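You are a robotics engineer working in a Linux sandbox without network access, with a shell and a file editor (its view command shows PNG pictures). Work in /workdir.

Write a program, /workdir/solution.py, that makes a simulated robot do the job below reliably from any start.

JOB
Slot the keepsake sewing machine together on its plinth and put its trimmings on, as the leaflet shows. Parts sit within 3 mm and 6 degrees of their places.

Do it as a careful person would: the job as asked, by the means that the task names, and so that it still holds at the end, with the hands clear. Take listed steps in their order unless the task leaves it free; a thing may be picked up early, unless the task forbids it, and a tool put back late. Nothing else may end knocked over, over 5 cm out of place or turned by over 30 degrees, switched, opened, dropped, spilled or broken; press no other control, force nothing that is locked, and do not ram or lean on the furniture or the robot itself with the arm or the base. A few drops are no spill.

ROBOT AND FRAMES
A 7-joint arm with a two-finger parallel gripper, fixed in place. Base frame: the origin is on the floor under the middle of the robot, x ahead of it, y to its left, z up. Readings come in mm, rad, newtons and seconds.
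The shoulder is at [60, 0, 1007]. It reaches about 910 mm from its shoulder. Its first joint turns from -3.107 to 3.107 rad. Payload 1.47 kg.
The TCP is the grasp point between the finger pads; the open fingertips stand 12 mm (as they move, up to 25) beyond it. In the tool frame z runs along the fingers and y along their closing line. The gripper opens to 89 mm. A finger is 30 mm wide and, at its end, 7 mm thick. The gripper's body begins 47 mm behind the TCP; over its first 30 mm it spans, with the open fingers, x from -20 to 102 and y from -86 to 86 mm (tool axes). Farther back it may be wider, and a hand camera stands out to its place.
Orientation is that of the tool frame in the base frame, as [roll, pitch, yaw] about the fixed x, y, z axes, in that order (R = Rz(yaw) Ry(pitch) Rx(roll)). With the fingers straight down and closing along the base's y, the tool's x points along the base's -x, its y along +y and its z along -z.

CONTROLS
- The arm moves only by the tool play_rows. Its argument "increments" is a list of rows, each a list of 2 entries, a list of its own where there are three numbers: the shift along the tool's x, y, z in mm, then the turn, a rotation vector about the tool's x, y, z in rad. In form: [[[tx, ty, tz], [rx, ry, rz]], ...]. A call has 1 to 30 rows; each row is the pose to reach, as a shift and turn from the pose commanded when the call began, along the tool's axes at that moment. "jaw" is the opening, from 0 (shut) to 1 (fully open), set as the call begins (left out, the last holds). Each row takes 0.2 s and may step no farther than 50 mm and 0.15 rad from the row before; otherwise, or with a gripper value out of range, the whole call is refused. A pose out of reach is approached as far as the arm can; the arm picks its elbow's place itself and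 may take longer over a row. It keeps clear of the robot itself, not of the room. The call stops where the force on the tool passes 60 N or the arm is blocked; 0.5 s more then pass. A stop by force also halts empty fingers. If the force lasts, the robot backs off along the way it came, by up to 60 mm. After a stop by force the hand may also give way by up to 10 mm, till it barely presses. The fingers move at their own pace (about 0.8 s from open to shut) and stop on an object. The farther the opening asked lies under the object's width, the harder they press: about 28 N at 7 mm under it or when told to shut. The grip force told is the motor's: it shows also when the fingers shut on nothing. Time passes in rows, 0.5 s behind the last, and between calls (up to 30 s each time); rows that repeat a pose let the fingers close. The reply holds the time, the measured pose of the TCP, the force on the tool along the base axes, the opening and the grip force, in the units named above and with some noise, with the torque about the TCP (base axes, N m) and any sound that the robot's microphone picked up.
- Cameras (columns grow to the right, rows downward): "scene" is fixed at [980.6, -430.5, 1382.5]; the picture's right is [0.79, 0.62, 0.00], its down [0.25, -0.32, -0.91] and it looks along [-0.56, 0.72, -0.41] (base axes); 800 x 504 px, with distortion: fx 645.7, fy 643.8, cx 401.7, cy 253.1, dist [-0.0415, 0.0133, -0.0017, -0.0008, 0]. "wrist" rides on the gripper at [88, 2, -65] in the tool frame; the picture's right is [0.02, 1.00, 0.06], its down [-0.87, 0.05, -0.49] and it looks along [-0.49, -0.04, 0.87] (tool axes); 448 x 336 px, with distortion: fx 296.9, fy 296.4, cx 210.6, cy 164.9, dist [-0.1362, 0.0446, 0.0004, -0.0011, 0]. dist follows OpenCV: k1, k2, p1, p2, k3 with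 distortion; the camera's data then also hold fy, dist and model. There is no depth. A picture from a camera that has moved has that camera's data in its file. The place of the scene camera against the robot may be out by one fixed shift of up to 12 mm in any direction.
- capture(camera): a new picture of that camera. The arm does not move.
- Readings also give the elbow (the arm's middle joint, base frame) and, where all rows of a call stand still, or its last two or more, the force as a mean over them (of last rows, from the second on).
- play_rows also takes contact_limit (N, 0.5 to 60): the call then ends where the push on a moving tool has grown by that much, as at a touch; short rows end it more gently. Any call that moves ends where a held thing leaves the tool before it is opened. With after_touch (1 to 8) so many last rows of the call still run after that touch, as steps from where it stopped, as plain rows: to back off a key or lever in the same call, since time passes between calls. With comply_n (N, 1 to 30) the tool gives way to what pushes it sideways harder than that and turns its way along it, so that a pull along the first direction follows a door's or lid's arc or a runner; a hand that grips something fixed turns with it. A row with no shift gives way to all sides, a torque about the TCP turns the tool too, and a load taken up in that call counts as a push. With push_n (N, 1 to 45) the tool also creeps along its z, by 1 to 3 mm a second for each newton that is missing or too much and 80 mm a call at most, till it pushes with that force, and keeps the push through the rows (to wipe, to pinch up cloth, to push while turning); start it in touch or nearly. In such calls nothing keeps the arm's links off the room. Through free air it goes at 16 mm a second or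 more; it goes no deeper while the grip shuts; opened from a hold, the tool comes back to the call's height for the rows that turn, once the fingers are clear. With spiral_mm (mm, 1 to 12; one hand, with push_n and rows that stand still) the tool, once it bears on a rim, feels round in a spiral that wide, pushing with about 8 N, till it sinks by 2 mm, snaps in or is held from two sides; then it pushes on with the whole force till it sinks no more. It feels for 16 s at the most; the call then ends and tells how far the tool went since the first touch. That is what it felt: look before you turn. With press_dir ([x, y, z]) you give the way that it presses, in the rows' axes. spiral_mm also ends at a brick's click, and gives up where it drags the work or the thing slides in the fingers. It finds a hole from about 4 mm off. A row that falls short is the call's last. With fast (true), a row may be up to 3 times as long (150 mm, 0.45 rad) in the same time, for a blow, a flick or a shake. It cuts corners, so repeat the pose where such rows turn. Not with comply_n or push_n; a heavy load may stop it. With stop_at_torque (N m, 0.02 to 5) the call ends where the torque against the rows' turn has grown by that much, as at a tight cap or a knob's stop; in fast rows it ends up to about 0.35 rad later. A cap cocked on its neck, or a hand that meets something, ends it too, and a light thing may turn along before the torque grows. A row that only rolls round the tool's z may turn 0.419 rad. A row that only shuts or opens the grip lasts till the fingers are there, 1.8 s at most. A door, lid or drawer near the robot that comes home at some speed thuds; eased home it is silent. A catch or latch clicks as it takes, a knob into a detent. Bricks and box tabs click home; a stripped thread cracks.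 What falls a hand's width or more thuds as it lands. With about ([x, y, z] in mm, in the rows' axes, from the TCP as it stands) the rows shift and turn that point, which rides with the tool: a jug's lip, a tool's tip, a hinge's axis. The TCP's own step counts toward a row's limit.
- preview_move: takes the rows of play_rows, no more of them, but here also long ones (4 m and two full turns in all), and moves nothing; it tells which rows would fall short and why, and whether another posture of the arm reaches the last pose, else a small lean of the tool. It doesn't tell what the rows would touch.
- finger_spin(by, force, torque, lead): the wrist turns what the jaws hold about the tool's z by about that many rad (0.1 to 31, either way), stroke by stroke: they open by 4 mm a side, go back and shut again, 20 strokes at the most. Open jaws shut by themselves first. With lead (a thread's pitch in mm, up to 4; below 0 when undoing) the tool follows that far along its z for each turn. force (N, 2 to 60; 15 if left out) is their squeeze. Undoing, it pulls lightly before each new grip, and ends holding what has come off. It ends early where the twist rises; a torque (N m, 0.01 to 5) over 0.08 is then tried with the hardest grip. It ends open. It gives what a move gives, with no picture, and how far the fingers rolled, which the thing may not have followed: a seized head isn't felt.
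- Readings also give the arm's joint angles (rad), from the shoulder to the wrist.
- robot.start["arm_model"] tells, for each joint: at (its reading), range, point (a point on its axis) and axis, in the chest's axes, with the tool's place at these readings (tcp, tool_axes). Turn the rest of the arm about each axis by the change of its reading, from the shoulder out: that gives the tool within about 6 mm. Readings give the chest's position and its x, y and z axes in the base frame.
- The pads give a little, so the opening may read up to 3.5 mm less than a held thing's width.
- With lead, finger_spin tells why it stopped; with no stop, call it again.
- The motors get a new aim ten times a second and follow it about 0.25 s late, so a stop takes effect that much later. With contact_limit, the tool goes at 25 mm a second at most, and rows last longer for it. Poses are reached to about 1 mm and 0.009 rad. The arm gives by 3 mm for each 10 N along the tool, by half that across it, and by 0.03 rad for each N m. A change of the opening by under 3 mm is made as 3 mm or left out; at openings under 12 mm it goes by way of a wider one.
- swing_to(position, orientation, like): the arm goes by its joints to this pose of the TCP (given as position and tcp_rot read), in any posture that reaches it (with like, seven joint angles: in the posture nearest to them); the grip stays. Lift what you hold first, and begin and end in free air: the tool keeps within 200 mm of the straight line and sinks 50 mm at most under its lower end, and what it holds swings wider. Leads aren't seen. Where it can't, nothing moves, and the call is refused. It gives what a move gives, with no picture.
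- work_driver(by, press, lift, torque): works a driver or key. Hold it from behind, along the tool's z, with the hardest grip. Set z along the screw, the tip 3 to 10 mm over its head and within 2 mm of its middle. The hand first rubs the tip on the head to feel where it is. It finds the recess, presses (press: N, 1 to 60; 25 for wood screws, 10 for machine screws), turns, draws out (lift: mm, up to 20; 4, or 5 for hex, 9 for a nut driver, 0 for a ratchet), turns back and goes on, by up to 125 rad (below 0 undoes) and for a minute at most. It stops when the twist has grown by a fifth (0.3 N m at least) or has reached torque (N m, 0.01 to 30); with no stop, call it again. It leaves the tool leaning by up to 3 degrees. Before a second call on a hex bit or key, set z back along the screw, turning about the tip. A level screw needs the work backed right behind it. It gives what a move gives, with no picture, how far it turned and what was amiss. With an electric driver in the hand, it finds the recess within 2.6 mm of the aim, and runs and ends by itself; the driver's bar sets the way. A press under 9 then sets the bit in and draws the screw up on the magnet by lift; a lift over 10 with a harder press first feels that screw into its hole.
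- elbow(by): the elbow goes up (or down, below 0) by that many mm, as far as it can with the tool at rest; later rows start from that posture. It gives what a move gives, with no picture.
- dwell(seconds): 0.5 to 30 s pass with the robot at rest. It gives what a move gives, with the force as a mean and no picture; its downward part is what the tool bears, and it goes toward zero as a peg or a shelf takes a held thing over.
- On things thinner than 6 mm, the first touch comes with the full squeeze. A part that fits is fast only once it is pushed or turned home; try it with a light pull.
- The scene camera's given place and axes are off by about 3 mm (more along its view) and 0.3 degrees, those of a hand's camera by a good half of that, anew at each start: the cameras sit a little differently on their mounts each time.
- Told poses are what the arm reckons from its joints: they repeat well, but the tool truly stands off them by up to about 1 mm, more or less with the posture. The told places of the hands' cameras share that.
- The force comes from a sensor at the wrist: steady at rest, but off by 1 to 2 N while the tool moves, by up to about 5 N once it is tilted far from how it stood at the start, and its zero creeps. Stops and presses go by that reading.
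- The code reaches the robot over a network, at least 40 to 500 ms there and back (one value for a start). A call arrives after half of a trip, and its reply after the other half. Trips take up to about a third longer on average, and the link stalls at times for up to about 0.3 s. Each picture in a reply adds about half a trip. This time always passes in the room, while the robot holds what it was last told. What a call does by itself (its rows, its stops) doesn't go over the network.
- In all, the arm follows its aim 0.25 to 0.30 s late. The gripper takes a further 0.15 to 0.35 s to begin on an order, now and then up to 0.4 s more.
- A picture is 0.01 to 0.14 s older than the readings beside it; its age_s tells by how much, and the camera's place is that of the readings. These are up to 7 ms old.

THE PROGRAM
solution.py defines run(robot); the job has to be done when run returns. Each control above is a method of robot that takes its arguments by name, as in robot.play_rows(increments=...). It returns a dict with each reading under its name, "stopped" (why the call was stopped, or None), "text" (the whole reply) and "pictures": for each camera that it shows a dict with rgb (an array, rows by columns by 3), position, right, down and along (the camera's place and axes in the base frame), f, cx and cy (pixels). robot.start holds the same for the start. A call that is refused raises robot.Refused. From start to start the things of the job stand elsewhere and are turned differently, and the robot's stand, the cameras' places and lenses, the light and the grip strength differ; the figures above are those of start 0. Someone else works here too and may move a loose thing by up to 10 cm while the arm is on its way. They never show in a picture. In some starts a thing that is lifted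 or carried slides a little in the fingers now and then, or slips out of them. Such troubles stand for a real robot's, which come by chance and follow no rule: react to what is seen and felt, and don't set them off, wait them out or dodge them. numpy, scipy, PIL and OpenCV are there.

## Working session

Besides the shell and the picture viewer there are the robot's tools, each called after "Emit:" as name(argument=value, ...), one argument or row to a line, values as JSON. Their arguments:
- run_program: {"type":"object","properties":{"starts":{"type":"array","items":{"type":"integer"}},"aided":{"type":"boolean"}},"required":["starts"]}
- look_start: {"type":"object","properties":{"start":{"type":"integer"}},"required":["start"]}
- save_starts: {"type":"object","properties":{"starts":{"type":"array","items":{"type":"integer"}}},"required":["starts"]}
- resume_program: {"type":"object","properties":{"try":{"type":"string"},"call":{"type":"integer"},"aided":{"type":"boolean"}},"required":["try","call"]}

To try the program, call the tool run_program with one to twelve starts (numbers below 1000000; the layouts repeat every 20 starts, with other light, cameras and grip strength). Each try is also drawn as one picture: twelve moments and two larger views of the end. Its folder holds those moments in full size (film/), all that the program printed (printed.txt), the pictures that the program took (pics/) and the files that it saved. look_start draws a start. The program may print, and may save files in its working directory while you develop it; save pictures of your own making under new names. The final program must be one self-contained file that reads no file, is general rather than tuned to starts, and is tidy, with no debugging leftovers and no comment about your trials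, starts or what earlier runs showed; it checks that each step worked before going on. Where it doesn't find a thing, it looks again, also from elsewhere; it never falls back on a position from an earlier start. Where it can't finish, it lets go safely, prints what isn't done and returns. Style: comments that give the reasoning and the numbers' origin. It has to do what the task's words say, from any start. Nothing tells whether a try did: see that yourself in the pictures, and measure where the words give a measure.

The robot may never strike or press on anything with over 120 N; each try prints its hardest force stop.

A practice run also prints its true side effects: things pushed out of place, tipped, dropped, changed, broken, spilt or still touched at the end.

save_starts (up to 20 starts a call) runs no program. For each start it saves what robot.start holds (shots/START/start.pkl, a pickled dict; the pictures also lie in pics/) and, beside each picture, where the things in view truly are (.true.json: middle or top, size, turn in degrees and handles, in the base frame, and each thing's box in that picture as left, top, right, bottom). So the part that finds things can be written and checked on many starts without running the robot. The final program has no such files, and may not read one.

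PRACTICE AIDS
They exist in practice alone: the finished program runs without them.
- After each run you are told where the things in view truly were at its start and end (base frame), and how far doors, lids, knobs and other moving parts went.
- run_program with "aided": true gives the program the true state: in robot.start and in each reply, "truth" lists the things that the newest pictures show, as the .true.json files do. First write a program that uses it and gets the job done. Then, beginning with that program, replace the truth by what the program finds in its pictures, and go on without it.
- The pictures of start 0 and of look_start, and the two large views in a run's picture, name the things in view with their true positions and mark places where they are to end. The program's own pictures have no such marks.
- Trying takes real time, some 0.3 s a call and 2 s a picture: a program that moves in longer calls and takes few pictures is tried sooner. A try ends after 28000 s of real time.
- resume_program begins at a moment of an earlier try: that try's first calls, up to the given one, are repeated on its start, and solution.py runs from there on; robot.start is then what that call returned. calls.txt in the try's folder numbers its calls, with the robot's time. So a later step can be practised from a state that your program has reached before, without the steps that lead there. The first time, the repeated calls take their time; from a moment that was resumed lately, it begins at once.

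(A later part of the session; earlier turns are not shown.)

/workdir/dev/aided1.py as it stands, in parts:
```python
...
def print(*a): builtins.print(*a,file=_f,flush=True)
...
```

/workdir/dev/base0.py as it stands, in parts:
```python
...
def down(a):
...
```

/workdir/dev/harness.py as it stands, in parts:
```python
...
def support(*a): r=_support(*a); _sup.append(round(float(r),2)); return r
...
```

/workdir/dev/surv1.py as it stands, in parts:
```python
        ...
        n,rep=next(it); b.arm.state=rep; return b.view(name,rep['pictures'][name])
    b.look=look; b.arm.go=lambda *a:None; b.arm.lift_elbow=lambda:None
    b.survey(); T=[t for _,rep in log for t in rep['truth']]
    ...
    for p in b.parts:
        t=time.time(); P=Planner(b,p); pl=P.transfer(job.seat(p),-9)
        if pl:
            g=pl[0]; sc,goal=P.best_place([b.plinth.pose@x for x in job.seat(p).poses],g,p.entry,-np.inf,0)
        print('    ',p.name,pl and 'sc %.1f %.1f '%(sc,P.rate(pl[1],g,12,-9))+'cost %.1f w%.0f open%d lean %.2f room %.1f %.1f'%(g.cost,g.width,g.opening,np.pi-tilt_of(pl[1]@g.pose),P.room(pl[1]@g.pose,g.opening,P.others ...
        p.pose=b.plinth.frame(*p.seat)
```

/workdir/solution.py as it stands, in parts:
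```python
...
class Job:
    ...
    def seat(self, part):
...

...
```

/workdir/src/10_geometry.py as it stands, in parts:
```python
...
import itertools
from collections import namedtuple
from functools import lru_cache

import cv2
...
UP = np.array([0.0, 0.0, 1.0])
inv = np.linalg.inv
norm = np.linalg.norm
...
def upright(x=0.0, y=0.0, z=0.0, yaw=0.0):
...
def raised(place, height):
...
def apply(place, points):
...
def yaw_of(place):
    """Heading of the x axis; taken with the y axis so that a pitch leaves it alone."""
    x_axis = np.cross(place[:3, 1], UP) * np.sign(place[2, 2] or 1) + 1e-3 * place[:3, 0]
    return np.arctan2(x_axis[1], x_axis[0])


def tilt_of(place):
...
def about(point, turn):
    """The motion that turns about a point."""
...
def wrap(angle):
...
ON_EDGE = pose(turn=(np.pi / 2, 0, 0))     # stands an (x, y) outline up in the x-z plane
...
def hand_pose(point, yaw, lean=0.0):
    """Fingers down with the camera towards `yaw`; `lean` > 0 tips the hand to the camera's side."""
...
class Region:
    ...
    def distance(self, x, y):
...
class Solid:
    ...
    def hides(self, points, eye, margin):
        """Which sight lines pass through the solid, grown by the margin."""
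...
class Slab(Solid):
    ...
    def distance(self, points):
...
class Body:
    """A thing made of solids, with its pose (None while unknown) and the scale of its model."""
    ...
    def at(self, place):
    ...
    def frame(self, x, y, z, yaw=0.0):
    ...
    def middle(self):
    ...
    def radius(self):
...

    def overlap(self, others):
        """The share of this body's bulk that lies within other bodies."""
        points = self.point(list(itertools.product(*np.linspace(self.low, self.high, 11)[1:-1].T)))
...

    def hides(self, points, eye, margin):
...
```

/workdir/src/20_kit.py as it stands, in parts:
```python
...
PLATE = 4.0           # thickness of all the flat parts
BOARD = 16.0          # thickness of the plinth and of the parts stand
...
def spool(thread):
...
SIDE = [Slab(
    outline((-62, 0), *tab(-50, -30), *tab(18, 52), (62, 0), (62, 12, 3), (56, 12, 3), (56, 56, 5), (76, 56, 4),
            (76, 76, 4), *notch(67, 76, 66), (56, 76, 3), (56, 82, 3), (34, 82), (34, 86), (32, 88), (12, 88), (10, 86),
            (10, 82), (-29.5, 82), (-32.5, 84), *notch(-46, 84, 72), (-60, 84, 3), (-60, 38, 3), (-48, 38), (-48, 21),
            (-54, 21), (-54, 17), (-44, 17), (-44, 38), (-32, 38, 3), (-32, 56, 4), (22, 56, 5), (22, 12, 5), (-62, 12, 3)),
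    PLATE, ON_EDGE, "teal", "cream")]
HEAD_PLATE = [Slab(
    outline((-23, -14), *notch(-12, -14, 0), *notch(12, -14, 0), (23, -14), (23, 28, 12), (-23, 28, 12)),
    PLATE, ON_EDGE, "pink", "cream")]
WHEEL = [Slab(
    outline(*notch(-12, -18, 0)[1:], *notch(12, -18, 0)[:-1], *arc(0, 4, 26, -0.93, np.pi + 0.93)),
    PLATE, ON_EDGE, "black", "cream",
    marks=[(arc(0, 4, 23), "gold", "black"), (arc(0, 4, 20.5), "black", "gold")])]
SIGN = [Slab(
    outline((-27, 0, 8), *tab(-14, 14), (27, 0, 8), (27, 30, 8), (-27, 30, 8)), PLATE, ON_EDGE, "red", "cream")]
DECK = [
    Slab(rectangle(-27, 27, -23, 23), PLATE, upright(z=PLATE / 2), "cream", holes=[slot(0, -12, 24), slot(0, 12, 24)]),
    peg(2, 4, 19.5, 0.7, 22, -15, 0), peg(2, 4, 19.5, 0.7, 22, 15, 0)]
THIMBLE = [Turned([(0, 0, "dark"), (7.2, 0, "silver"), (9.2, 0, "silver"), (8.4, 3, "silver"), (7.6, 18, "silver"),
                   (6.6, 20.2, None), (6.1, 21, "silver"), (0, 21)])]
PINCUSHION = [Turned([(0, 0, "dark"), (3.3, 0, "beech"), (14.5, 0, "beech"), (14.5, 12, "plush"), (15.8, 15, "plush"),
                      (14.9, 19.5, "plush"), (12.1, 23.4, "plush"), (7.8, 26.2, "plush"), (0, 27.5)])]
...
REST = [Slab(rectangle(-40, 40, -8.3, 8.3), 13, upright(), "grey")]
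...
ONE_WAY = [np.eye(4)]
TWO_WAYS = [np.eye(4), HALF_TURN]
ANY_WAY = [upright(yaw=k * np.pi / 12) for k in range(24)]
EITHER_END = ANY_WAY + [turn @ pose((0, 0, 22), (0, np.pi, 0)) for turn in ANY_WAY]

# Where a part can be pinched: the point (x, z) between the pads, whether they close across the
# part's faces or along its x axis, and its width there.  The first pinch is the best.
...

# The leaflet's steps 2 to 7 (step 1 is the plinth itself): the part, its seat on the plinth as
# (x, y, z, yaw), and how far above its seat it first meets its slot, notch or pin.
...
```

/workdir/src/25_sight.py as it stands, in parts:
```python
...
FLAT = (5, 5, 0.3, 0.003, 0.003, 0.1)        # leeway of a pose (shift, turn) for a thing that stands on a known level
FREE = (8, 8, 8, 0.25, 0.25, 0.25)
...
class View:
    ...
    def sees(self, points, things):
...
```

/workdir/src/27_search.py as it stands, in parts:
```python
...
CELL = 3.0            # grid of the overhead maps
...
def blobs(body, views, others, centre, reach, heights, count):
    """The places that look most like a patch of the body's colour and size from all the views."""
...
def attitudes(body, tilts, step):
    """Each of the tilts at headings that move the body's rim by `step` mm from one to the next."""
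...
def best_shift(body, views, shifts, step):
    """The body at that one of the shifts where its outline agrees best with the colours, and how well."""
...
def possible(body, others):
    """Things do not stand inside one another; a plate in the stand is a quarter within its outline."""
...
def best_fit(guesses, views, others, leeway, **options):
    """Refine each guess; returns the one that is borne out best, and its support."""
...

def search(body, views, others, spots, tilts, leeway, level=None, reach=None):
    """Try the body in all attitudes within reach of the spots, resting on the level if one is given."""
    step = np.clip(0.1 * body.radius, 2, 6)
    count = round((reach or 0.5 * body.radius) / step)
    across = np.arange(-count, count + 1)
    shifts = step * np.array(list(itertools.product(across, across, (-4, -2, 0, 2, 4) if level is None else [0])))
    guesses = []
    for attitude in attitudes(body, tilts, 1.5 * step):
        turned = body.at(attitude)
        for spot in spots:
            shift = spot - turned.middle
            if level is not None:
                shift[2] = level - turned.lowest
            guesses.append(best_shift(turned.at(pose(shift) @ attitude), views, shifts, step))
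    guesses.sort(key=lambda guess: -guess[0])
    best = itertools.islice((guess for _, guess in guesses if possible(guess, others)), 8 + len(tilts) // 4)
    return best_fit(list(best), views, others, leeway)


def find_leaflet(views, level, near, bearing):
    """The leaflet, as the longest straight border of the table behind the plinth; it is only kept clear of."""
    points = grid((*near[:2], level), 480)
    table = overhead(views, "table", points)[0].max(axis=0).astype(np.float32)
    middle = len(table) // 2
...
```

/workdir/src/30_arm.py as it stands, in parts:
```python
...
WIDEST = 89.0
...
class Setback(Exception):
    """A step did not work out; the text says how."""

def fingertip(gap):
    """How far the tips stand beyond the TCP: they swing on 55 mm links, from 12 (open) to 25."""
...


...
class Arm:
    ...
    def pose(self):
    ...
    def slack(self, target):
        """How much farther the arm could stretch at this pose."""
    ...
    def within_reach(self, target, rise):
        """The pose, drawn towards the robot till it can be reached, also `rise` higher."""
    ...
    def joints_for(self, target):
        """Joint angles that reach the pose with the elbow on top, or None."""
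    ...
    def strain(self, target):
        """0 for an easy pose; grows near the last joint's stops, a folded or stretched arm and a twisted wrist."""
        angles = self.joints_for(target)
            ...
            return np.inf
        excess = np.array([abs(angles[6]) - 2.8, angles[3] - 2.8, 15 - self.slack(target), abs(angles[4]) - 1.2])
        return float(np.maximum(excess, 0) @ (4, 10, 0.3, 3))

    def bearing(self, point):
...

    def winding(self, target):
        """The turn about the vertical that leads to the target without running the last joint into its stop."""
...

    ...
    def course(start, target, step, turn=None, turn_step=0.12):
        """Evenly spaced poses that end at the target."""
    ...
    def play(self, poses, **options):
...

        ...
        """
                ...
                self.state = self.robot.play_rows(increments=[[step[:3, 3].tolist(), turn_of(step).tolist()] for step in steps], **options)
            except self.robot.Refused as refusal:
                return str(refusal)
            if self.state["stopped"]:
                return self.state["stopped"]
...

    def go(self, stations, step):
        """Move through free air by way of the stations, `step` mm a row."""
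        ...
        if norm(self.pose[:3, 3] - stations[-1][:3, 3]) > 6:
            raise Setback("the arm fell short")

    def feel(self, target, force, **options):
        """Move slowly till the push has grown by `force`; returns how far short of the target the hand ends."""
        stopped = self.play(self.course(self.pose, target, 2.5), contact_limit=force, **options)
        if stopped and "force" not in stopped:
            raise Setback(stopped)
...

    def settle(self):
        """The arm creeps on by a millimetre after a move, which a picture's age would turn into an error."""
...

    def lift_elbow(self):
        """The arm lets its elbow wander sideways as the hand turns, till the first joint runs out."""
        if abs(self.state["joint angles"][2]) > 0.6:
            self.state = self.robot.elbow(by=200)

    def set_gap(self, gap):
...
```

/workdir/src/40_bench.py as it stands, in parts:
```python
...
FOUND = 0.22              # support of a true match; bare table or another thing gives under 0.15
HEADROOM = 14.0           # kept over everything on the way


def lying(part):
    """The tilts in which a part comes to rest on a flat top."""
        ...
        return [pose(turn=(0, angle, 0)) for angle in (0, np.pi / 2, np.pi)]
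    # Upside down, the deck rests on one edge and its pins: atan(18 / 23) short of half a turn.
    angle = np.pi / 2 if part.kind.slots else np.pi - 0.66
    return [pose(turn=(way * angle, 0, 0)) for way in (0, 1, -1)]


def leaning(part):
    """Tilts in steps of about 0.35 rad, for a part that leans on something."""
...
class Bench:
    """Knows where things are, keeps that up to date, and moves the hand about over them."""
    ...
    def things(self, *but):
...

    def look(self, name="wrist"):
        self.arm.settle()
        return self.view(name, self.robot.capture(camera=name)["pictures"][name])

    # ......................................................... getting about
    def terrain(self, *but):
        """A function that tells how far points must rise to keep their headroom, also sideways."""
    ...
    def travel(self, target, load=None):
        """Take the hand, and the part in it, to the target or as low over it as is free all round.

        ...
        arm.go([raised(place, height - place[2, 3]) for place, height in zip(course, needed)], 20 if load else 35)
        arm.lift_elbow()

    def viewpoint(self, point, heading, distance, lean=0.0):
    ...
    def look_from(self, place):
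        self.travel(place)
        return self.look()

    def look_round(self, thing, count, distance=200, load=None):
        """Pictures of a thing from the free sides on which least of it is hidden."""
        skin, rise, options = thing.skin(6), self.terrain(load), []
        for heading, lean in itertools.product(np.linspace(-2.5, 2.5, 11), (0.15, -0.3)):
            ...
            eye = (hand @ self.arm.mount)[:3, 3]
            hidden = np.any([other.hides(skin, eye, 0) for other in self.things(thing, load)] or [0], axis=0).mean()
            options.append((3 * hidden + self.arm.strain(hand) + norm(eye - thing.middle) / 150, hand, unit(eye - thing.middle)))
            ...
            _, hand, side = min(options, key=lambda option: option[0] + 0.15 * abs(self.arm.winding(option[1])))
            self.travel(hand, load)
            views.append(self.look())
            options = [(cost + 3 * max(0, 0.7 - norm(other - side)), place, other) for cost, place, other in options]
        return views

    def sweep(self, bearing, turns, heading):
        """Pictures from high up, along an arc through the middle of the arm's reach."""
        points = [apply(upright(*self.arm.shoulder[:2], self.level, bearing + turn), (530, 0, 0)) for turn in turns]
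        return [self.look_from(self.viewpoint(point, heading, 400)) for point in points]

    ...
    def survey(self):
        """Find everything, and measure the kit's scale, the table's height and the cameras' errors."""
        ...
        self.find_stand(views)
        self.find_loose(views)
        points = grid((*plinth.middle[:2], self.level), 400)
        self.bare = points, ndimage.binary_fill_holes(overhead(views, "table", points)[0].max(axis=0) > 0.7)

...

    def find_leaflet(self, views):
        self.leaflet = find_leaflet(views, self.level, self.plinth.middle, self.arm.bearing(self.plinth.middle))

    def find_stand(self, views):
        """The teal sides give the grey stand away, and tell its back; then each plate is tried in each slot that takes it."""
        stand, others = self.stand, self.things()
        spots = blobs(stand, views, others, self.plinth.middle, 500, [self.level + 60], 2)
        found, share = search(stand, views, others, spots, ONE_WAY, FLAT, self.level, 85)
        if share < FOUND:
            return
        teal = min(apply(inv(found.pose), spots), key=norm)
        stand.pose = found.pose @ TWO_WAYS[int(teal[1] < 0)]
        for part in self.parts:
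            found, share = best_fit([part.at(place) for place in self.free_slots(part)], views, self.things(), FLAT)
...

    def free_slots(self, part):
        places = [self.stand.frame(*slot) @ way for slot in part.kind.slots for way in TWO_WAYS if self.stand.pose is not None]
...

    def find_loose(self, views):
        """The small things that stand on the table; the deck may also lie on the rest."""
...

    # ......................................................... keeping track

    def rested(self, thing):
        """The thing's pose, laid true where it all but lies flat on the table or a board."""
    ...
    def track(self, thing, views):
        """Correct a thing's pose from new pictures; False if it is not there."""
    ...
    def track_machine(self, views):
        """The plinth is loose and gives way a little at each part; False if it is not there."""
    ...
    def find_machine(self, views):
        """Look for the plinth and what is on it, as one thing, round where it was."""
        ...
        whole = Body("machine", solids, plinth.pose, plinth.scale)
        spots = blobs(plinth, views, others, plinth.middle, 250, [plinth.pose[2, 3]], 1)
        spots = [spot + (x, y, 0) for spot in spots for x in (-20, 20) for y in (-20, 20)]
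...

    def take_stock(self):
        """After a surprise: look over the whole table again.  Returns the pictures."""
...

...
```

View /workdir/pics/m.png

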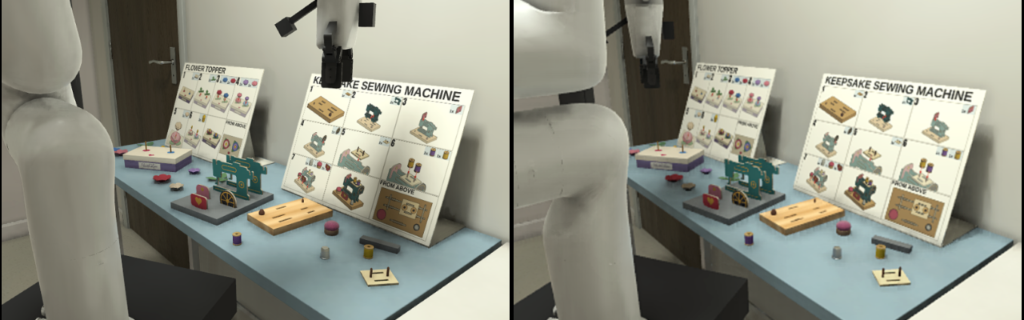

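```bash
cd /workdir && python - <<'E'
p='src/20_kit.py'; s=open(p).read()
s=s.replace("ANY_WAY = [upright(yaw=k * np.pi / 12) for k in range(24)]","ANY_WAY = [upright(yaw=k * np.pi / 24) for k in range(48)]")
a=s.index("# Where a part can be pinched"); b=s.index("# The leaflet's steps")
s=s[:a]+'''# Where a part can be pinched: the point (x, z) between the pads, the way they close (across its
# faces, along its x axis or along its height) and its width there.  The first pinch is the best.
FACES, ENDS, TALL = np.eye(4), upright(yaw=np.pi / 2), ON_EDGE
Kind = namedtuple("Kind", "solids colour twins pinches slots", defaults=[()])      # slots: its places in the stand
KINDS = {
    "side": Kind(SIDE, "teal", ONE_WAY, [(14, 69, FACES, PLATE), (-10, 73, FACES, PLATE), (39, 34, ENDS, 34), (42, 69, FACES, PLATE),
                                         (-8, 69, TALL, 26), (-44, 56, ENDS, 28), (0, 6, FACES, PLATE), (-6, 41, TALL, 82)],
                 [(0, 78, 0), (0, 28, 0)]),
    "head plate": Kind(HEAD_PLATE, "pink", TWO_WAYS, [(0, 22, FACES, PLATE), (0, 8, ENDS, 46), (0, 7, TALL, 42), (0, 4, FACES, PLATE)],
                       [(-44, -25, 2), (42, -25, 2)]),
    "hand wheel": Kind(WHEEL, "gold", TWO_WAYS, [(0, 26, FACES, PLATE), (0, 4, ENDS, 52), (0, 6, TALL, 48), (0, 4, FACES, PLATE)],
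                       [(-44, -25, 6), (42, -25, 6)]),
    "heart sign": Kind(SIGN, "red", TWO_WAYS, [(0, 16, ENDS, 54), (0, 22, FACES, PLATE), (0, 9.5, TALL, 41), (0, 6, FACES, PLATE)],
                       [(0, -78, 0)]),
    "spool deck": Kind(DECK, "cream", TWO_WAYS, [(0, 14, ENDS, 34), (0, 2, ENDS, 54), (0, 2, FACES, 46)]),
    "yellow spool": Kind(spool("yellow"), "yellow", EITHER_END, [(0, 13, ENDS, 18)]),
    "purple spool": Kind(spool("purple"), "purple", EITHER_END, [(0, 13, ENDS, 18)]),
    "thimble": Kind(THIMBLE, "silver", ANY_WAY, [(0, 12, ENDS, 17.5)]),
    "pincushion": Kind(PINCUSHION, "plush", ANY_WAY, [(0, 13, ENDS, 31.5)]),
}

'''.replace('(-44, 56, ENDS, 28)','(-46, 46, ENDS, 28)')+s[b:]
open(p,'w').write(s)

p='src/10_geometry.py'; s=open(p).read()
s=s.replace("from collections import namedtuple\n","from collections import namedtuple\nfrom contextlib import suppress\n")
open(p,'w').write(s)

p='src/30_arm.py'; s=open(p).read()
s=s.replace('''def fingertip(gap):''','''class OutOfReach(Setback):
    """The arm did not get where it was sent."""


def fingertip(gap):''')
s=s.replace('''        """0 for an easy pose; grows near the last joint's stops, a folded or stretched arm and a twisted wrist."""''','''        """0 for an easy pose; grows near the last joint's stops, the robot's column, a stretched arm and a twisted wrist."""''')
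s=s.replace('''        excess = np.array([abs(angles[6]) - 2.8, angles[3] - 2.8, 15 - self.slack(target), abs(angles[4]) - 1.2])
        return float(np.maximum(excess, 0) @ (4, 10, 0.3, 3))''','''        nearest = self.radius(apply(target, [self.mount[:3, 3], self.wrist * UP])).min()
        excess = np.array([abs(angles[6]) - 2.8, 280 - nearest, 15 - self.slack(target), abs(angles[4]) - 1.6])
        return float(np.maximum(excess, 0) @ (4, 0.04, 0.3, 3))''')
s=s.replace('''    def winding(self''','''    def radius(self, points):
        return norm((points - self.shoulder)[..., :2], axis=-1)

    def winding(self''')
s=s.replace('''            except self.robot.Refused as refusal:
                return str(refusal)
''','''            except self.robot.Refused as refusal:       # the last call fell short of where this one begins
                raise OutOfReach("the arm fell short") from refusal
''')
s=s.replace('''            raise Setback("the arm fell short")''','''            raise OutOfReach("the arm fell short")''')
a=s.index("    def feel("); b=s.index("        if stopped and")
s=s[:a]+'''    def feel(self, target, way, force):
        """Come slowly at the target along a line till the push has grown by `force`; returns how far short the hand ends."""
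        start = pose(way * (way @ (self.pose - target)[:3, 3])) @ target
        stopped = self.play(self.course(start, target, 2.5), contact_limit=force)
'''+s[b:]
s=s.replace('''    def lift_elbow(self):
        """The arm lets its elbow wander sideways as the hand turns, till the first joint runs out."""
        if abs(self.state["joint angles"][2]) > 0.6:
            self.state = self.robot.elbow(by=200)
''','''    def lift_elbow(self, in_free_air):
        """The arm lets its elbow wander sideways as the hand turns, till the first joint runs out."""
        if abs(self.state["joint angles"][2]) > 0.6 and self.state["joint angles"][1] > 0.15:
            self.state = self.robot.elbow(by=200)
        # With the upper arm upright the elbow can go no higher; then only a move by the joints unwinds it.
        if abs(self.state["joint angles"][2]) > 1 and in_free_air and (angles := self.joints_for(self.pose)) is not None:
            with suppress(self.robot.Refused):
                self.state = self.robot.swing_to(position=self.state["position"], orientation=self.state["tcp_rot"], like=angles.tolist())
''')
open(p,'w').write(s)
E
cat > src/50_job.py <<'E'
# ------------------------------------------------------------- choosing a grip

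# Where on the pads a pinch may lie: across them, back from their tip, and what that costs in mm of
# clearance.  A flat part on the table is only reached by the tip or, leaning, by a corner.
CONTACTS = [(0, 7, 0), (0, 4, 0.6), (9, 6, 0.6), (-9, 6, 0.6), (11, 4, 2.5), (-11, 4, 2.5), (0, 1.4, 4), (13, 1.7, 5), (-13, 1.7, 5)]
MOST_LEAN = 1.2               # beyond this the hand's body meets the table
BACK_OFF = upright(z=-40)     # the straight run along the fingers before a grip and after letting go

Grip = namedtuple("Grip", "cost pose width opening")      # pose: the closed hand's, in the part's frame
Target = namedtuple("Target", "base poses entry")         # poses of the part, in the frame of the base


def lean_of(hand):
    return np.pi - tilt_of(hand)


def grips_of(part, *ends):
    """The ways to hold a part without leaning too far at either end of its way (each a list of poses), cheapest first."""
    grips, ups = [], [np.array(places)[:, 2, :3] for places in ends]
    for rank, (x, z, way, width) in enumerate(part.kind.pinches):
        width *= part.scale
        for flip, angle in itertools.product((0,) if part.round else (0, np.pi), np.arange(-19, 21) * np.pi / 20):
            hand = pose(part.scale * np.array([x, 0, z])) @ way @ hand_pose((0, 0, 0), flip, angle)
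            lean = max(np.arccos(min(1, (-up @ hand[:3, 2]).max())) for up in ups)
            for (across, back, cost), (play, tight) in itertools.product(CONTACTS, ((10, 0), (6, 0.5))):
                opening = max(13, round(width + play))       # under 12 mm the jaws go by way of a wider opening
                if lean < MOST_LEAN and opening < WIDEST:
                    grips.append(Grip(0.7 * rank + cost + tight + 2 * lean, hand @ upright(-across, 0, back - fingertip(width)), width, opening))
    return sorted(grips, key=lambda grip: grip.cost)


class Planner:
    """Rates hand poses among the things as they stand now, in mm of clearance less penalties."""

    def __init__(self, bench, part):
        self.arm, self.level, self.part, self.others = bench.arm, bench.level, part, bench.things(part)

    def room(self, hand, gap):
        """Clearance up to 4 mm; away from the fingertips, where the model is rougher, more is asked for."""
        skin = self.arm.skin(gap)
        points, doubt = apply(hand, skin), np.clip((fingertip(gap) - skin[:, 2]) / 30, 1, 2.5)
        room = min(4, ((points[:, 2] - self.level) / doubt).min())
        for thing in self.others:
            if room > 0 and (near := thing.surrounds(points, 10)).any():
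                room = min(room, (thing.distance(points[near]) / doubt[near]).min())
        return room

    def rate(self, place, grip, entry, to_beat):
        """How good the grip is with the part at that place; -inf if it is impossible or no better than `to_beat`."""
        hand, closed = place @ grip.pose, round(grip.width)
        if lean_of(hand) > MOST_LEAN or self.arm.slack(hand) < 0:
            return -np.inf
        score = 4
        for step, gap in [(hand, closed)] + [(hand @ upright(z=-back), grip.opening) for back in (0, 20, 40)] + [
                (raised(hand, entry + 8), closed), (raised(hand, 60), closed), (raised(hand @ BACK_OFF, 40), grip.opening)]:
            score = min(score, self.room(step, gap))
            if score <= max(0, to_beat):
                return -np.inf
        skin, eye = self.part.at(place).skin(6), (hand @ BACK_OFF @ self.arm.mount)[:3, 3]
        hidden = np.any([thing.hides(skin, eye, -0.3) for thing in self.others], axis=0).mean()
        return score - 2 * max(0, hidden - 0.3) - max(self.arm.strain(hand), self.arm.strain(raised(hand @ BACK_OFF, 30)))

    def best_place(self, places, grip, entry, to_beat, heading):
        """The best of the places for this grip, with a liking for a hand that leans least and stays near `heading`."""
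        best, hands = (-np.inf, None), [place @ grip.pose for place in places]
        leans = np.array([lean_of(hand) for hand in hands])
        costs = 2 * (leans - leans.min()) + [0.15 * abs(wrap(yaw_of(hand) - heading)) for hand in hands]
        for i in np.argsort(costs):
            score = self.rate(places[i], grip, entry, max(to_beat, best[0]) + costs[i]) - costs[i]
            if score > best[0]:
                best = (score, places[i])
        return best

    def transfer(self, target):
        """The grip that suits best both where the part lies and at the target: (grip, the part's pose for it), or None."""
        part, alone = self.part, self.part.at(np.eye(4))
        if part.round and 0.1 < tilt_of(part.pose) < 3:          # count its spin from where its x axis is level
            part.pose = part.pose @ upright(yaw=np.arctan2(-part.pose[2, 0], part.pose[2, 1]))
        sources = [part.pose @ twin for twin in part.kind.twins]
        goals = [target.base.pose @ place for place in target.poses]
        best, plan = -np.inf, None
        for grip in grips_of(part, sources, goals):
            if 3.7 - grip.cost < best:
                break
            if alone.distance(apply(grip.pose, self.arm.skin(grip.opening))).min() < 1.5:
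                continue
            here, source = self.best_place(sources, grip, 12, best + grip.cost, yaw_of(self.arm.pose))
            if source is not None:
                there, _ = self.best_place(goals, grip, target.entry, best + grip.cost, yaw_of(source @ grip.pose))
                if min(here, there) - grip.cost > best:
                    best, plan = min(here, there) - grip.cost, (grip, source)
        return plan


# --------------------------------------------------------------------- the job

# The lead-ins catch a part from about a millimetre off, so tries this far apart leave no gap.
PECKS = [(0, 0)] + [radius * np.array([np.cos(angle), np.sin(angle)]) for radius, count in ((1.1, 8), (2.3, 12))
                    for angle in 5 * np.arange(count) * 2 * np.pi / count]


class Job:
    def __init__(self, robot):
        self.bench = Bench(robot)
        self.arm = self.bench.arm
        self.held = None          # pose of the part in the hand, in the tool frame

    def targets(self, part):
        """The part's seat, then stopovers from which it can be taken anew, the handiest first."""
        bench, plinth = self.bench, self.bench.plinth
        targets = [Target(plinth, [inv(plinth.pose) @ plinth.frame(*part.seat) @ twin for twin in part.kind.twins], part.entry)]
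        if slots := bench.free_slots(part):
            targets.append(Target(bench.stand, [inv(bench.stand.pose) @ place for place in slots], 12))
        # Set down on its edge, a plate drops flat; another part drops onto its foot from a small tilt.
        # What is left lying points its top at the robot, the side to which the hand leans most easily.
        tilts = (np.pi / 2, 1.0, 0.3) if part.kind.slots else (0, 0.5, np.pi / 2, np.pi) if part.round else (0, 0.5, 0.8, 1.1, DECK_OVER)
        spot = bench.free_spot(part)
        for tilt in tilts:
            yaws = np.linspace(-0.6, 0.6, 5) if part.kind.slots or tilt > 1.2 else np.linspace(-3, 3, 13)
            tilted = [part.at(upright(yaw=yaw) @ pose(turn=(tilt, 0, 0)) @ way) for yaw in yaws for way in TWO_WAYS]
            targets.append(Target(spot, [pose(-np.r_[twin.middle[:2], twin.lowest]) @ twin.pose for twin in tilted], 0))
        return targets

    def pick(self, part, grip):
        arm, bench = self.arm, self.bench
        # One picture from beside the part, since a plate is edge on from above, and one from just over it.
        ready = part.pose @ grip.pose @ BACK_OFF
        views = [bench.look_from(ready @ upright(0, 50 * np.sign(ready[:3, 1] @ (arm.shoulder - ready[:3, 3])), -30))]
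        arm.set_gap(grip.opening)
        bench.travel(ready)
        arm.go([ready], 15)
        views.append(bench.look())
        seen = views[1].sees(part.skin(6), bench.things(part)).mean() > 0.5
        if not bench.track(part, views) or seen and support([part], views[1:], bench.things(part)) < FOUND / 2:
            raise Setback(f"the {part.name} is not where it was")
        hand = part.pose @ grip.pose
        # Heights are seen to about 1 mm, so fingers that are to graze the table feel for it.
        grazing = apply(hand, arm.skin(round(grip.width)))[:, 2].min() < part.lowest + 1.2
        above = raised(hand, 2.5 * grazing)
        arm.go([above @ upright(z=-28)], 8)
        if arm.feel(above, hand[:3, 2], 5) > 2.5:
            raise Setback(f"the fingers met something beside the {part.name}")
        if grazing:
            arm.feel(raised(hand, -5), UP, 3)
        arm.set_gap(0)
        # The pads give, so the opening may read up to 3.5 mm short.
        if not max(2, grip.width - 4) < arm.gap < grip.width + 2.5:
            raise Setback(f"the fingers missed the {part.name}")
        # Closing squares the part to the pads and centres it between them.
        held = inv(arm.pose) @ part.pose
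        self.held = about((0, 0, 18), np.cross((held @ grip.pose)[:3, 1], (0, 1, 0))) @ held
        self.held[1, 3] -= apply(self.held @ grip.pose, (0, 0, 18))[1]
        arm.go([raised(arm.pose, 16)], 5)

    def check_hold(self, part, views):
        """See whether the part has slid or turned between the pads, and how far."""
        hand, others = self.arm.pose, self.bench.things(part)
        part.pose, axes = hand @ self.held, hand[:3, :3]
        if self.arm.gap < 1.5:
            raise Setback(f"the {part.name} has slipped out")
        _, share = best_fit([part.at(part.pose)], views, others, (0.05, 0.05, 0.05, 0, 0.001, 0), axes=axes, reach=3)
        shifts = np.array(list(itertools.product(np.arange(-14, 15, 2), [0], np.arange(-8, 25, 2)))) @ axes.T
        turned = [part.at(hand @ about((0, 0, 15), (0, angle, 0)) @ self.held) for angle in np.arange(-0.3, 0.31, 0.05)]
        guesses = sorted((best_shift(twin, views, shifts, 2) for twin in turned), key=lambda guess: -guess[0])
        slid, better = best_fit([part.at(part.pose)] + [guess for _, guess in guesses[:4]], views, others, (2, 0.05, 2, 0, 0.03, 0), axes=axes)
        if better > max(FOUND, 1.15 * share + 0.03):
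            part.pose, self.held = slid.pose, inv(hand) @ slid.pose

    def take_aim(self, part, base):
        """Look at the part in the hand, and at the machine or stand under it."""
        bench = self.bench
        views = [bench.look(), bench.look("scene")]
        self.check_hold(part, views)
        if base is bench.plinth and not bench.track_machine(views[:1]):
            bench.find_machine(views)
        elif base is bench.stand:
            bench.track(base, views[:1])

    def bring(self, part, grip, target):
        """Carry the part to just over the target; returns the pose that it is to have there in the base's frame, or None."""
        arm, base = self.arm, target.base
        for _ in range(3):
            part.pose = arm.pose @ self.held
            goals = [base.pose @ place for place in target.poses]
            _, goal = Planner(self.bench, part).best_place(goals, grip, target.entry, -np.inf, yaw_of(arm.pose))
            if goal is None:
                break
            place = inv(base.pose) @ goal
            self.bench.travel(raised(goal, target.entry + 25) @ inv(self.held), part)
            self.take_aim(part, base)
            if norm((base.pose @ place - goal)[:3, 3]) < 6:
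                return place
        return None

    def press(self, home):
        """Push for as long as the part sinks; returns how far above `home` the hand ends."""
        height = np.inf
        while True:
            self.arm.feel(raised(home, -4), UP, 10)       # the arm gives by 3 mm under 10 N
            before, height = height, self.arm.pose[2, 3] - home[2, 3]
            if height < 1.2 or height > before - 0.4:
                return height

    def insert(self, part, target, place):
        """Lower the part by feel; where it bears too early, try again a little aside.  True once it is down."""
        arm, heights = self.arm, []

        def home(aside):
            hand = target.base.pose @ place @ inv(self.held)
            return pose(apply(upright(yaw=yaw_of(hand)), (*aside, 0))) @ hand

        for aside in PECKS:
            # The last move before the picture goes down, as the next will: that takes up the joints' play.
            arm.go([raised(home(aside), target.entry + lift) for lift in (12, 7)], 5)
            self.take_aim(part, target.base)
            arm.go([raised(home(aside), target.entry + 4)], 3)
            height = self.press(home(aside))
            # A part that slid by too little to be seen is home where two tries end alike, far below its rim.
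            alike = any(abs(height - other) < 0.5 for other in heights) and height < min(5, target.entry - 3)
            if height < 2 or alike or not target.entry:
                return True
            heights.append(height)
            arm.go([raised(arm.pose, max(5, target.entry + 5 - height))], 4)
        return False

    def let_go(self, opening):
        self.held = None
        self.arm.set_gap(opening)
        with suppress(OutOfReach):
            self.arm.go([self.arm.pose @ BACK_OFF], 8)

    def withdraw(self):
        """After a setback: set down what is still in the hand, and get the hand clear."""
        arm = self.arm
        with suppress(Setback):
            if self.held is not None and arm.gap > 1.5 and "left the tool" not in arm.state["text"]:
                arm.feel(raised(arm.pose, self.bench.level - arm.pose[2, 3]), UP, 4)
        with suppress(Setback):
            self.let_go(max(14, arm.gap + 6))
            arm.go([arm.within_reach(raised(arm.pose, max(0, self.bench.level + 180 - arm.pose[2, 3])), 0)], 25)

    def sits(self, part, views):
        """Whether the pictures show the part in its place, well within the 3 mm and 6 degrees that are allowed."""
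        bench = self.bench
        bench.track_machine(views)
        seated = part.at(bench.plinth.frame(*part.seat))
        found, share = best_fit([part.at(raised(seated.pose, height)) for height in (0, 4, 8)], views, bench.things(part),
                                (0.1, 0.1, 1, 0.003, 0.003, 0.003))
        there = share > FOUND and norm(found.middle - seated.middle) < 2.2 and tilt_of(found.pose) < 0.07
        if there:
            part.pose = seated.pose
        return there

    def move_part(self, part):
        """One go at a part: to its seat if a grip allows, else to a stopover.  True if it then sits."""
        bench, planner, targets = self.bench, Planner(self.bench, part), self.targets(part)
        while not (plan := planner.transfer(targets[0])):
            targets.pop(0)
            if not targets:
                raise Setback(f"no grip reaches the {part.name}")
        grip, part.pose = plan
        self.pick(part, grip)
        for target in targets:
            place = self.bring(part, grip, target)
            if place is not None and self.insert(part, target, place):
                break
        else:
            raise Setback(f"there is no place to put the {part.name} down")
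        part.pose = target.base.pose @ place
        self.let_go(grip.opening)
        if target.base is not bench.plinth:
            bench.hunt(part, part.middle, [])
            return False
        if self.sits(part, [bench.look()]) or self.sits(part, bench.look_round(part, 2)):
            return True
        raise Setback(f"the {part.name} does not sit right")

    def fit(self, part):
        """Bring a part to its place, looking for it anew after each setback."""
        bench, surprised = self.bench, part.pose is None
        last_seen = bench.plinth.middle
        for _ in range(8):
            try:
                if surprised:
                    part.pose = None
                    close = bench.hunt(part, last_seen, bench.take_stock(part))
                    surprised = False
                    if norm((part.pose - bench.plinth.frame(*part.seat))[:2, 3]) < 3 and self.sits(part, close):
                        break
                if self.move_part(part):
                    break
            except Setback as setback:
                print(f"Looking again: {setback}.")
                surprised = True
                if part.pose is not None:
                    last_seen = part.middle if self.held is None else part.at(self.arm.pose @ self.held).middle
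                self.withdraw()
        else:
            raise Setback(f"the {part.name} could not be put in its place")
        bench.machine.append(part)


def run(robot):
    job = Job(robot)
    bench = job.bench
    try:
        bench.survey()
        for part in bench.parts:
            job.fit(part)
    except Setback as setback:
        missing = [part.name for part in bench.parts if part not in bench.machine]
        print(f"Stopped: {setback}.  Not done: {', '.join(missing)}.")
    with suppress(Setback):
        bench.travel(job.arm.home)
E
python - <<'E'
p='src/10_geometry.py'; s=open(p).read()
s=s.replace('''    def overlap(self''','''    def surrounds(self, points, margin):
        """Which points lie within the body's box, grown by the margin."""
        local = (points - self.middle) @ self.pose[:3, :3]
        return np.all(np.abs(local) < self.scale * (self.high - self.low) / 2 + margin, axis=1)

    def overlap(self''')
s=s.replace('''    x_axis = np.cross(place[:3, 1], UP) * np.sign(place[2, 2] or 1) + 1e-3 * place[:3, 0]
    return np.arctan2(x_axis[1], x_axis[0])''','''    x, y = place[1::-1, 1] * (1, -1) * np.sign(place[2, 2] or 1) + 1e-3 * place[:2, 0]
    return np.arctan2(y, x)''')
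open(p,'w').write(s)

p='src/40_bench.py'; s=open(p).read()
s=s.replace('''HEADROOM = 14.0           # kept over everything on the way
''','''SURE = 0.4                # support at which no better match is looked for
HEADROOM = 14.0           # kept over everything on the way
LEFTMOST = 1.75           # bearing beyond which the arm meets the robot's own post
DECK_OVER = np.pi - 0.66  # upside down, the deck rests on one edge and its pins: atan(18 / 23) short of half a turn
''')
s=s.replace('''    # Upside down, the deck rests on one edge and its pins: atan(18 / 23) short of half a turn.
    angle = np.pi / 2 if part.kind.slots else np.pi - 0.66
''','''    angle = np.pi / 2 if part.kind.slots else DECK_OVER
''')
s=s.replace("        arm.lift_elbow()\n","        arm.lift_elbow(not load and rise(apply(arm.pose, points)) < -70)\n")
s=s.replace('''        self.travel(place)
        return self.look()
''','''        with suppress(OutOfReach):       # a picture from nearby will do
            self.travel(place)
        return self.look()
''')
s=s.replace("def look_round(self, thing, count, distance=200, load=None):","def look_round(self, thing, count, distance=200):").replace("self.terrain(load), []","self.terrain(), []").replace("self.things(thing, load)] or [0], axis=0)","self.things(thing)], axis=0)")
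s=s.replace('''            self.travel(hand, load)
            views.append(self.look())
''','''            views.append(self.look_from(hand))
''')
s=s.replace("self.level, bearing + turn), (530","self.level, min(bearing + turn, LEFTMOST)), (530")
s=s.replace('''    def look(self, name="wrist"):
        self.arm.settle()
''','''    def look(self, name="wrist"):
        if name == "wrist":
            self.arm.settle()
''')
a=s.index("    def find_stand"); b=s.index("    def free_slots")
s=s[:a]+'''    def find_stand(self, views):
        """The teal sides give the grey stand away, and tell its back."""
        stand, others = self.stand, self.things()
        spots = blobs(stand, views, others, self.plinth.middle, 500, [self.level + 60], 2)
        found, share = search(stand, views, others, spots, ONE_WAY, FLAT, self.level, 85)
        if share > FOUND:
            teal = min(apply(inv(found.pose), spots), key=norm)
            stand.pose = self.rested(found) @ TWO_WAYS[int(teal[1] < 0)]

'''+s[b:]
a=s.index("    def find_loose"); b=s.index("    # ......................................................... keeping track")
s=s[:a]+'''    def find_standing(self, things, views):
        """Find plates in the stand's slots and small things upright on the table; the deck may also lie on the rest."""
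        for thing in things:
            others = self.things()
            if thing is not self.rest and thing.kind.slots:
                found, share = best_fit([thing.at(place) for place in self.free_slots(thing)], views, others, FLAT)
            else:
                spots = blobs(thing, views, others, self.plinth.middle, 450, [self.level + 15], 10)
                tilts = [np.eye(4), ON_EDGE] if thing is self.rest else ONE_WAY
                found, share = search(thing, views, others, spots, tilts, *((FREE,) if thing.solids is DECK else (FLAT, self.level)))
            if share > FOUND:
                thing.pose = self.rested(found)

'''+s[b:]
s=s.replace('''        self.find_loose(views)
''','''        self.find_standing([*self.parts, self.rest], views)
        # The sides are alike.  The nearer one goes first, since the hand may have to lean over its slot for the other.
        sides = [part for part in self.things() if part.solids is SIDE]
        for side, place in zip(sides, sorted((side.pose for side in sides), key=lambda place: self.arm.radius(place[:3, 3]))):
            side.pose = place
''')
a=s.index("        spots = blobs(plinth, views, others, plinth.middle, 250"); b=s.index("        if share < FOUND:\n            raise Setback(\"the plinth is nowhere to be seen\")\n        self.move_machine")
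s=s[:a]+'''        found, share = search(whole, views, others, [whole.middle], ONE_WAY, FLAT, self.level, SHOVE)
'''+s[b:]
s=s.replace("LEFTMOST = 1.75 ","SHOVE = 115.0             # someone may move a thing by up to 10 cm\nLEFTMOST = 1.75 ")
a=s.index("    def take_stock"); 
s=s[:a]+'''    def take_stock(self, missing):
        """After a surprise: look over the whole table again for all but the missing part.  Returns the pictures."""
        stand = self.stand
        self.arm.set_gap(WIDEST)
        views = self.sweep(self.arm.bearing(self.plinth.middle), (-0.45, 0, 0.45), 2.0 * np.sign(-self.arm.state["joint angles"][6]))
        views += self.look_round(self.plinth, 2, 330)
        if not self.track_machine(views):
            self.find_machine(views)
        if stand.pose is None:
            self.find_stand(views)
        elif not self.track(stand, views):
            found, share = search(stand, views, self.things(stand, *self.parts), [stand.middle], ONE_WAY, FLAT, self.level, SHOVE)
            if share > FOUND:
                stand.pose = self.rested(found) @ TWO_WAYS[int(found.pose[:3, 0] @ stand.pose[:3, 0] < 0)]
        loose = [thing for thing in [*self.parts, self.rest] if thing not in (missing, *self.machine)]
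        for thing in loose:
            if thing.pose is not None and not self.track(thing, views):
                thing.pose = None
        self.find_standing([thing for thing in loose if thing.pose is None], views)
        return views

    def free_spot(self, part):
        """A bare, roomy place on the table near the part and within easy reach; its y axis points away from the robot."""
        points, bare = self.bare
        bare = bare.copy()
        for thing in self.things(part):
            for height in (8, 40):
                bare[bare] = thing.distance(points[bare] + height * UP) > 2
        room = ndimage.distance_transform_edt(bare) * CELL
        merit = np.minimum(room, part.radius + 45) - 0.03 * norm(points - part.middle, axis=2) - 0.1 * abs(self.arm.radius(points) - 450)
        spot = points.reshape(-1, 3)[merit.argmax()]
        return Body("table", REST, upright(*spot, self.arm.bearing(spot) - np.pi / 2))

    def identify(self, part, views, centre):
        """The best match for a part that lies anyhow round a place: (the part there, its support)."""
        others, top = self.things(part), self.plinth.pose[2, 3]

        def merit(fit):
            found, share = fit
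            if not share:
                return 0
            gaps = [found.lowest - self.level] + [other.distance(found.skin()).min() for other in others]
            return share * (gaps[0] > -4 and min(gaps) < 4)       # it neither floats nor sinks into the table

        spots = blobs(part, views, others, centre, 100, self.level + np.arange(5, 130, 8), 3)
        fits = [best_fit([part.at(place) for place in [self.plinth.frame(*part.seat), *self.free_slots(part)]], views, others, FLAT)]
        fits += [search(part, views, others, spots, lying(part), FREE, level) for level in (self.level, top)]
        if max(map(merit, fits)) < SURE:
            fits.append(search(part, views, others, spots[:2], leaning(part), FREE))
        best = max(fits, key=merit)
        return best[0], merit(best)

    def hunt(self, part, near, overviews):
        """Look closely for a part where it was last, then wherever the overviews show its colour.  Returns the pictures of it."""
        spots, best = [np.r_[near[:2], self.level + BOARD]], (FOUND, None, None)
        if overviews:
            coloured = blobs(part, overviews, self.things(part), self.plinth.middle, 480, self.level + np.arange(5, 130, 12), 6)
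            spots += sorted(coloured, key=lambda spot: norm(spot - near))
        while spots and best[0] < 0.8 * SURE:
            part.pose = pose(spots[0])            # to be kept clear of meanwhile
            views = self.look_round(part, 3, 190 + part.radius)
            found, share = self.identify(part, views, spots[0])
            best = max(best, (share, found, views), key=lambda match: match[0])
            spots = [spot for spot in spots if norm((spot - spots[0])[:2]) > 50]
        part.pose = best[1] and self.rested(best[1])
        if part.pose is None:
            raise Setback(f"the {part.name} is nowhere to be seen")
        return best[2]
'''
open(p,'w').write(s)

p='src/27_search.py'; s=open(p).read()
a=s.index("def search("); b=s.index("def find_leaflet")
s=s[:a]+'''def search(body, views, others, spots, tilts, leeway, level=None, reach=None):
    """Try the body in all attitudes within reach of the spots, resting on the level if one is given.

    A coarse pass picks the promising poses, a fine pass tries their neighbours, and the best are refined.
    """
    def best_of(guesses, step, count, keep):
        across = np.arange(-count, count + 1)
        shifts = step * np.array(list(itertools.product(across, across, across[abs(across) < 2] if level is None else [0])))
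        if level is not None:
            guesses = [guess.at(raised(guess.pose, level - guess.lowest)) for guess in guesses]
        rated = sorted((best_shift(guess, views, shifts, step) for guess in guesses), key=lambda guess: -guess[0])
        return list(itertools.islice((guess for _, guess in rated if possible(guess, others)), keep))

    fine = np.clip(0.08 * body.radius, 2, 5)
    turned = [body.at(attitude) for attitude in attitudes(body, tilts, 3 * fine)]
    rough = best_of([twin.at(pose(spot - twin.middle) @ twin.pose) for twin in turned for spot in spots],
                    2 * fine, round((reach or 0.55 * body.radius) / (2 * fine)), 30 + len(tilts) // 2)
    nudges = 1.2 * fine / body.radius * np.array([(0, 0, 0), UP, -UP] + [*np.eye(3)[:2], *-np.eye(3)[:2]] * (level is None))
    near = [guess.at(about(guess.middle, nudge) @ guess.pose) for guess in rough for nudge in nudges]
    return best_fit(best_of(near, fine, 2, 10 + len(tilts) // 8), views, others, leeway)


'''+s[b:]
open(p,'w').write(s)

p='dev/surv1.py'; s=open(p).read()
s=s.replace("P.transfer(job.seat(p),-9)","P.transfer(job.targets(p)[0])").replace("job.seat(p)","job.targets(p)[0]").replace(",P.others)",")").replace("lift_elbow=lambda:None","lift_elbow=lambda *a:None")
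open(p,'w').write(s)
E
cd dev; (python surv1.py 0 > /tmp/a.txt 2>&1 & python surv1.py 1 > /tmp/b.txt 2>&1; wait); cat /tmp/a.txt /tmp/b.txt | grep -v "cost 0.[06]"
```

```text
26 [0.69, 0.42, 0.43, 0.39, 0.43, 0.39, 0.64, 0.54, 0.42, 0.38, 0.54, 0.52, 0.28] 22s [-7.44 -4.36  0.36 -0.11  0.14 -0.04]
   [('plin', 2.8), ('part', 2.7), ('rest', 771.9), ('side', 2.1), ('side', 1.8), ('head', 1.9), ('hand', 2.1), ('spoo', 2.3), ('yell', 2.3), ('purp', 2.1), ('thim', 1.7), ('pinc', 1.5), ('hear', 2.7)]
     side sc 3.9 3.7 cost 0.3 w4 open14 lean 0.16 room 4.0 4.0 0s
     side sc 3.9 4.0 cost 2.9 w33 open43 lean 0.47 room 4.0 4.0 0s
     head plate sc 3.9 3.9 cost 0.9 w4 open14 lean 0.16 room 4.0 4.0 1s
     thimble sc 2.1 2.4 cost 0.9 w17 open27 lean 0.16 room 2.6 2.6 8s
     pincushion sc 3.5 3.9 cost 0.3 w31 open41 lean 0.16 room 4.0 4.0 1s
     heart sign sc 3.7 4.0 cost 1.7 w52 open58 lean 0.32 room 4.0 3.8 5s
28 [0.64, 0.5, 0.45, 0.42, 0.48, 0.46, 0.56, 0.52, 0.35, 0.38, 0.57, 0.55, 0.35] 22s [-1.22 -4.36  7.24 -0.09 -0.25 -0.07]
   [('plin', 1.4), ('part', 1.1), ('rest', 647.0), ('side', 2.1), ('side', 1.8), ('head', 1.3), ('hand', 1.6), ('spoo', 1.6), ('yell', 1.3), ('purp', 1.7), ('thim', 1.5), ('pinc', 1.3), ('hear', 2.2)]
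     purple spool sc 0.7 1.0 cost 6.4 w18 open24 lean 0.94 room 1.0 1.0 4s
     thimble sc 2.2 2.5 cost 0.9 w17 open27 lean 0.16 room 2.7 2.7 8s
     pincushion sc 3.5 4.0 cost 0.3 w31 open41 lean 0.16 room 4.0 4.0 1s
     heart sign sc 3.7 4.0 cost 1.7 w53 open59 lean 0.31 room 4.0 3.8 4s
27 [0.67, 0.56, 0.4, 0.37, 0.46, 0.39, 0.62, 0.58, 0.49, 0.4, 0.57, 0.51, 0.46] 20s [ 4.5  -1.91 -4.39  0.13 -0.3   0.02]
   [('plin', 0.8), ('part', 0.5), ('rest', 4.6), ('side', 0.8), ('side', 0.7), ('head', 0.7), ('hand', 1.3), ('spoo', 1.5), ('yell', 0.8), ('purp', 0.8), ('thim', 1.2), ('pinc', 1.6), ('hear', 1.3)]
     side sc 1.3 4.0 cost 0.5 w4 open13 lean 0.00 room 4.0 1.5 7s
     thimble sc 1.9 2.2 cost 0.9 w17 open27 lean 0.16 room 2.4 2.4 9s
     pincushion sc 3.2 3.6 cost 0.3 w30 open40 lean 0.16 room 4.0 4.0 1s
     heart sign sc 3.5 4.0 cost 1.7 w51 open57 lean 0.31 room 4.0 3.6 4s
30 [0.78, 0.42, 0.42, 0.36, 0.48, 0.44, 0.72, 0.41, 0.51, 0.32, 0.61, 0.49, 0.31] 23s [-8.06 -0.68  4.62  0.04 -0.1  -0.08]
   [('plin', 1.5), ('part', 1.9), ('rest', 595.8), ('side', 1.5), ('side', 1.6), ('head', 1.7), ('hand', 1.9), ('spoo', 1.4), ('yell', 2.6), ('purp', 1.4), ('thim', 1.1), ('pinc', 2.0), ('hear', 1.5)]
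     side sc 1.8 4.0 cost 0.5 w4 open13 lean 0.00 room 4.0 1.9 6s
     yellow spool sc 3.7 4.0 cost 1.2 w17 open27 lean 0.31 room 4.0 4.0 3s
     pincushion sc 3.5 3.9 cost 0.3 w31 open41 lean 0.16 room 4.0 4.0 1s
     heart sign sc 3.7 4.0 cost 1.7 w52 open58 lean 0.31 room 4.0 3.8 4s
```

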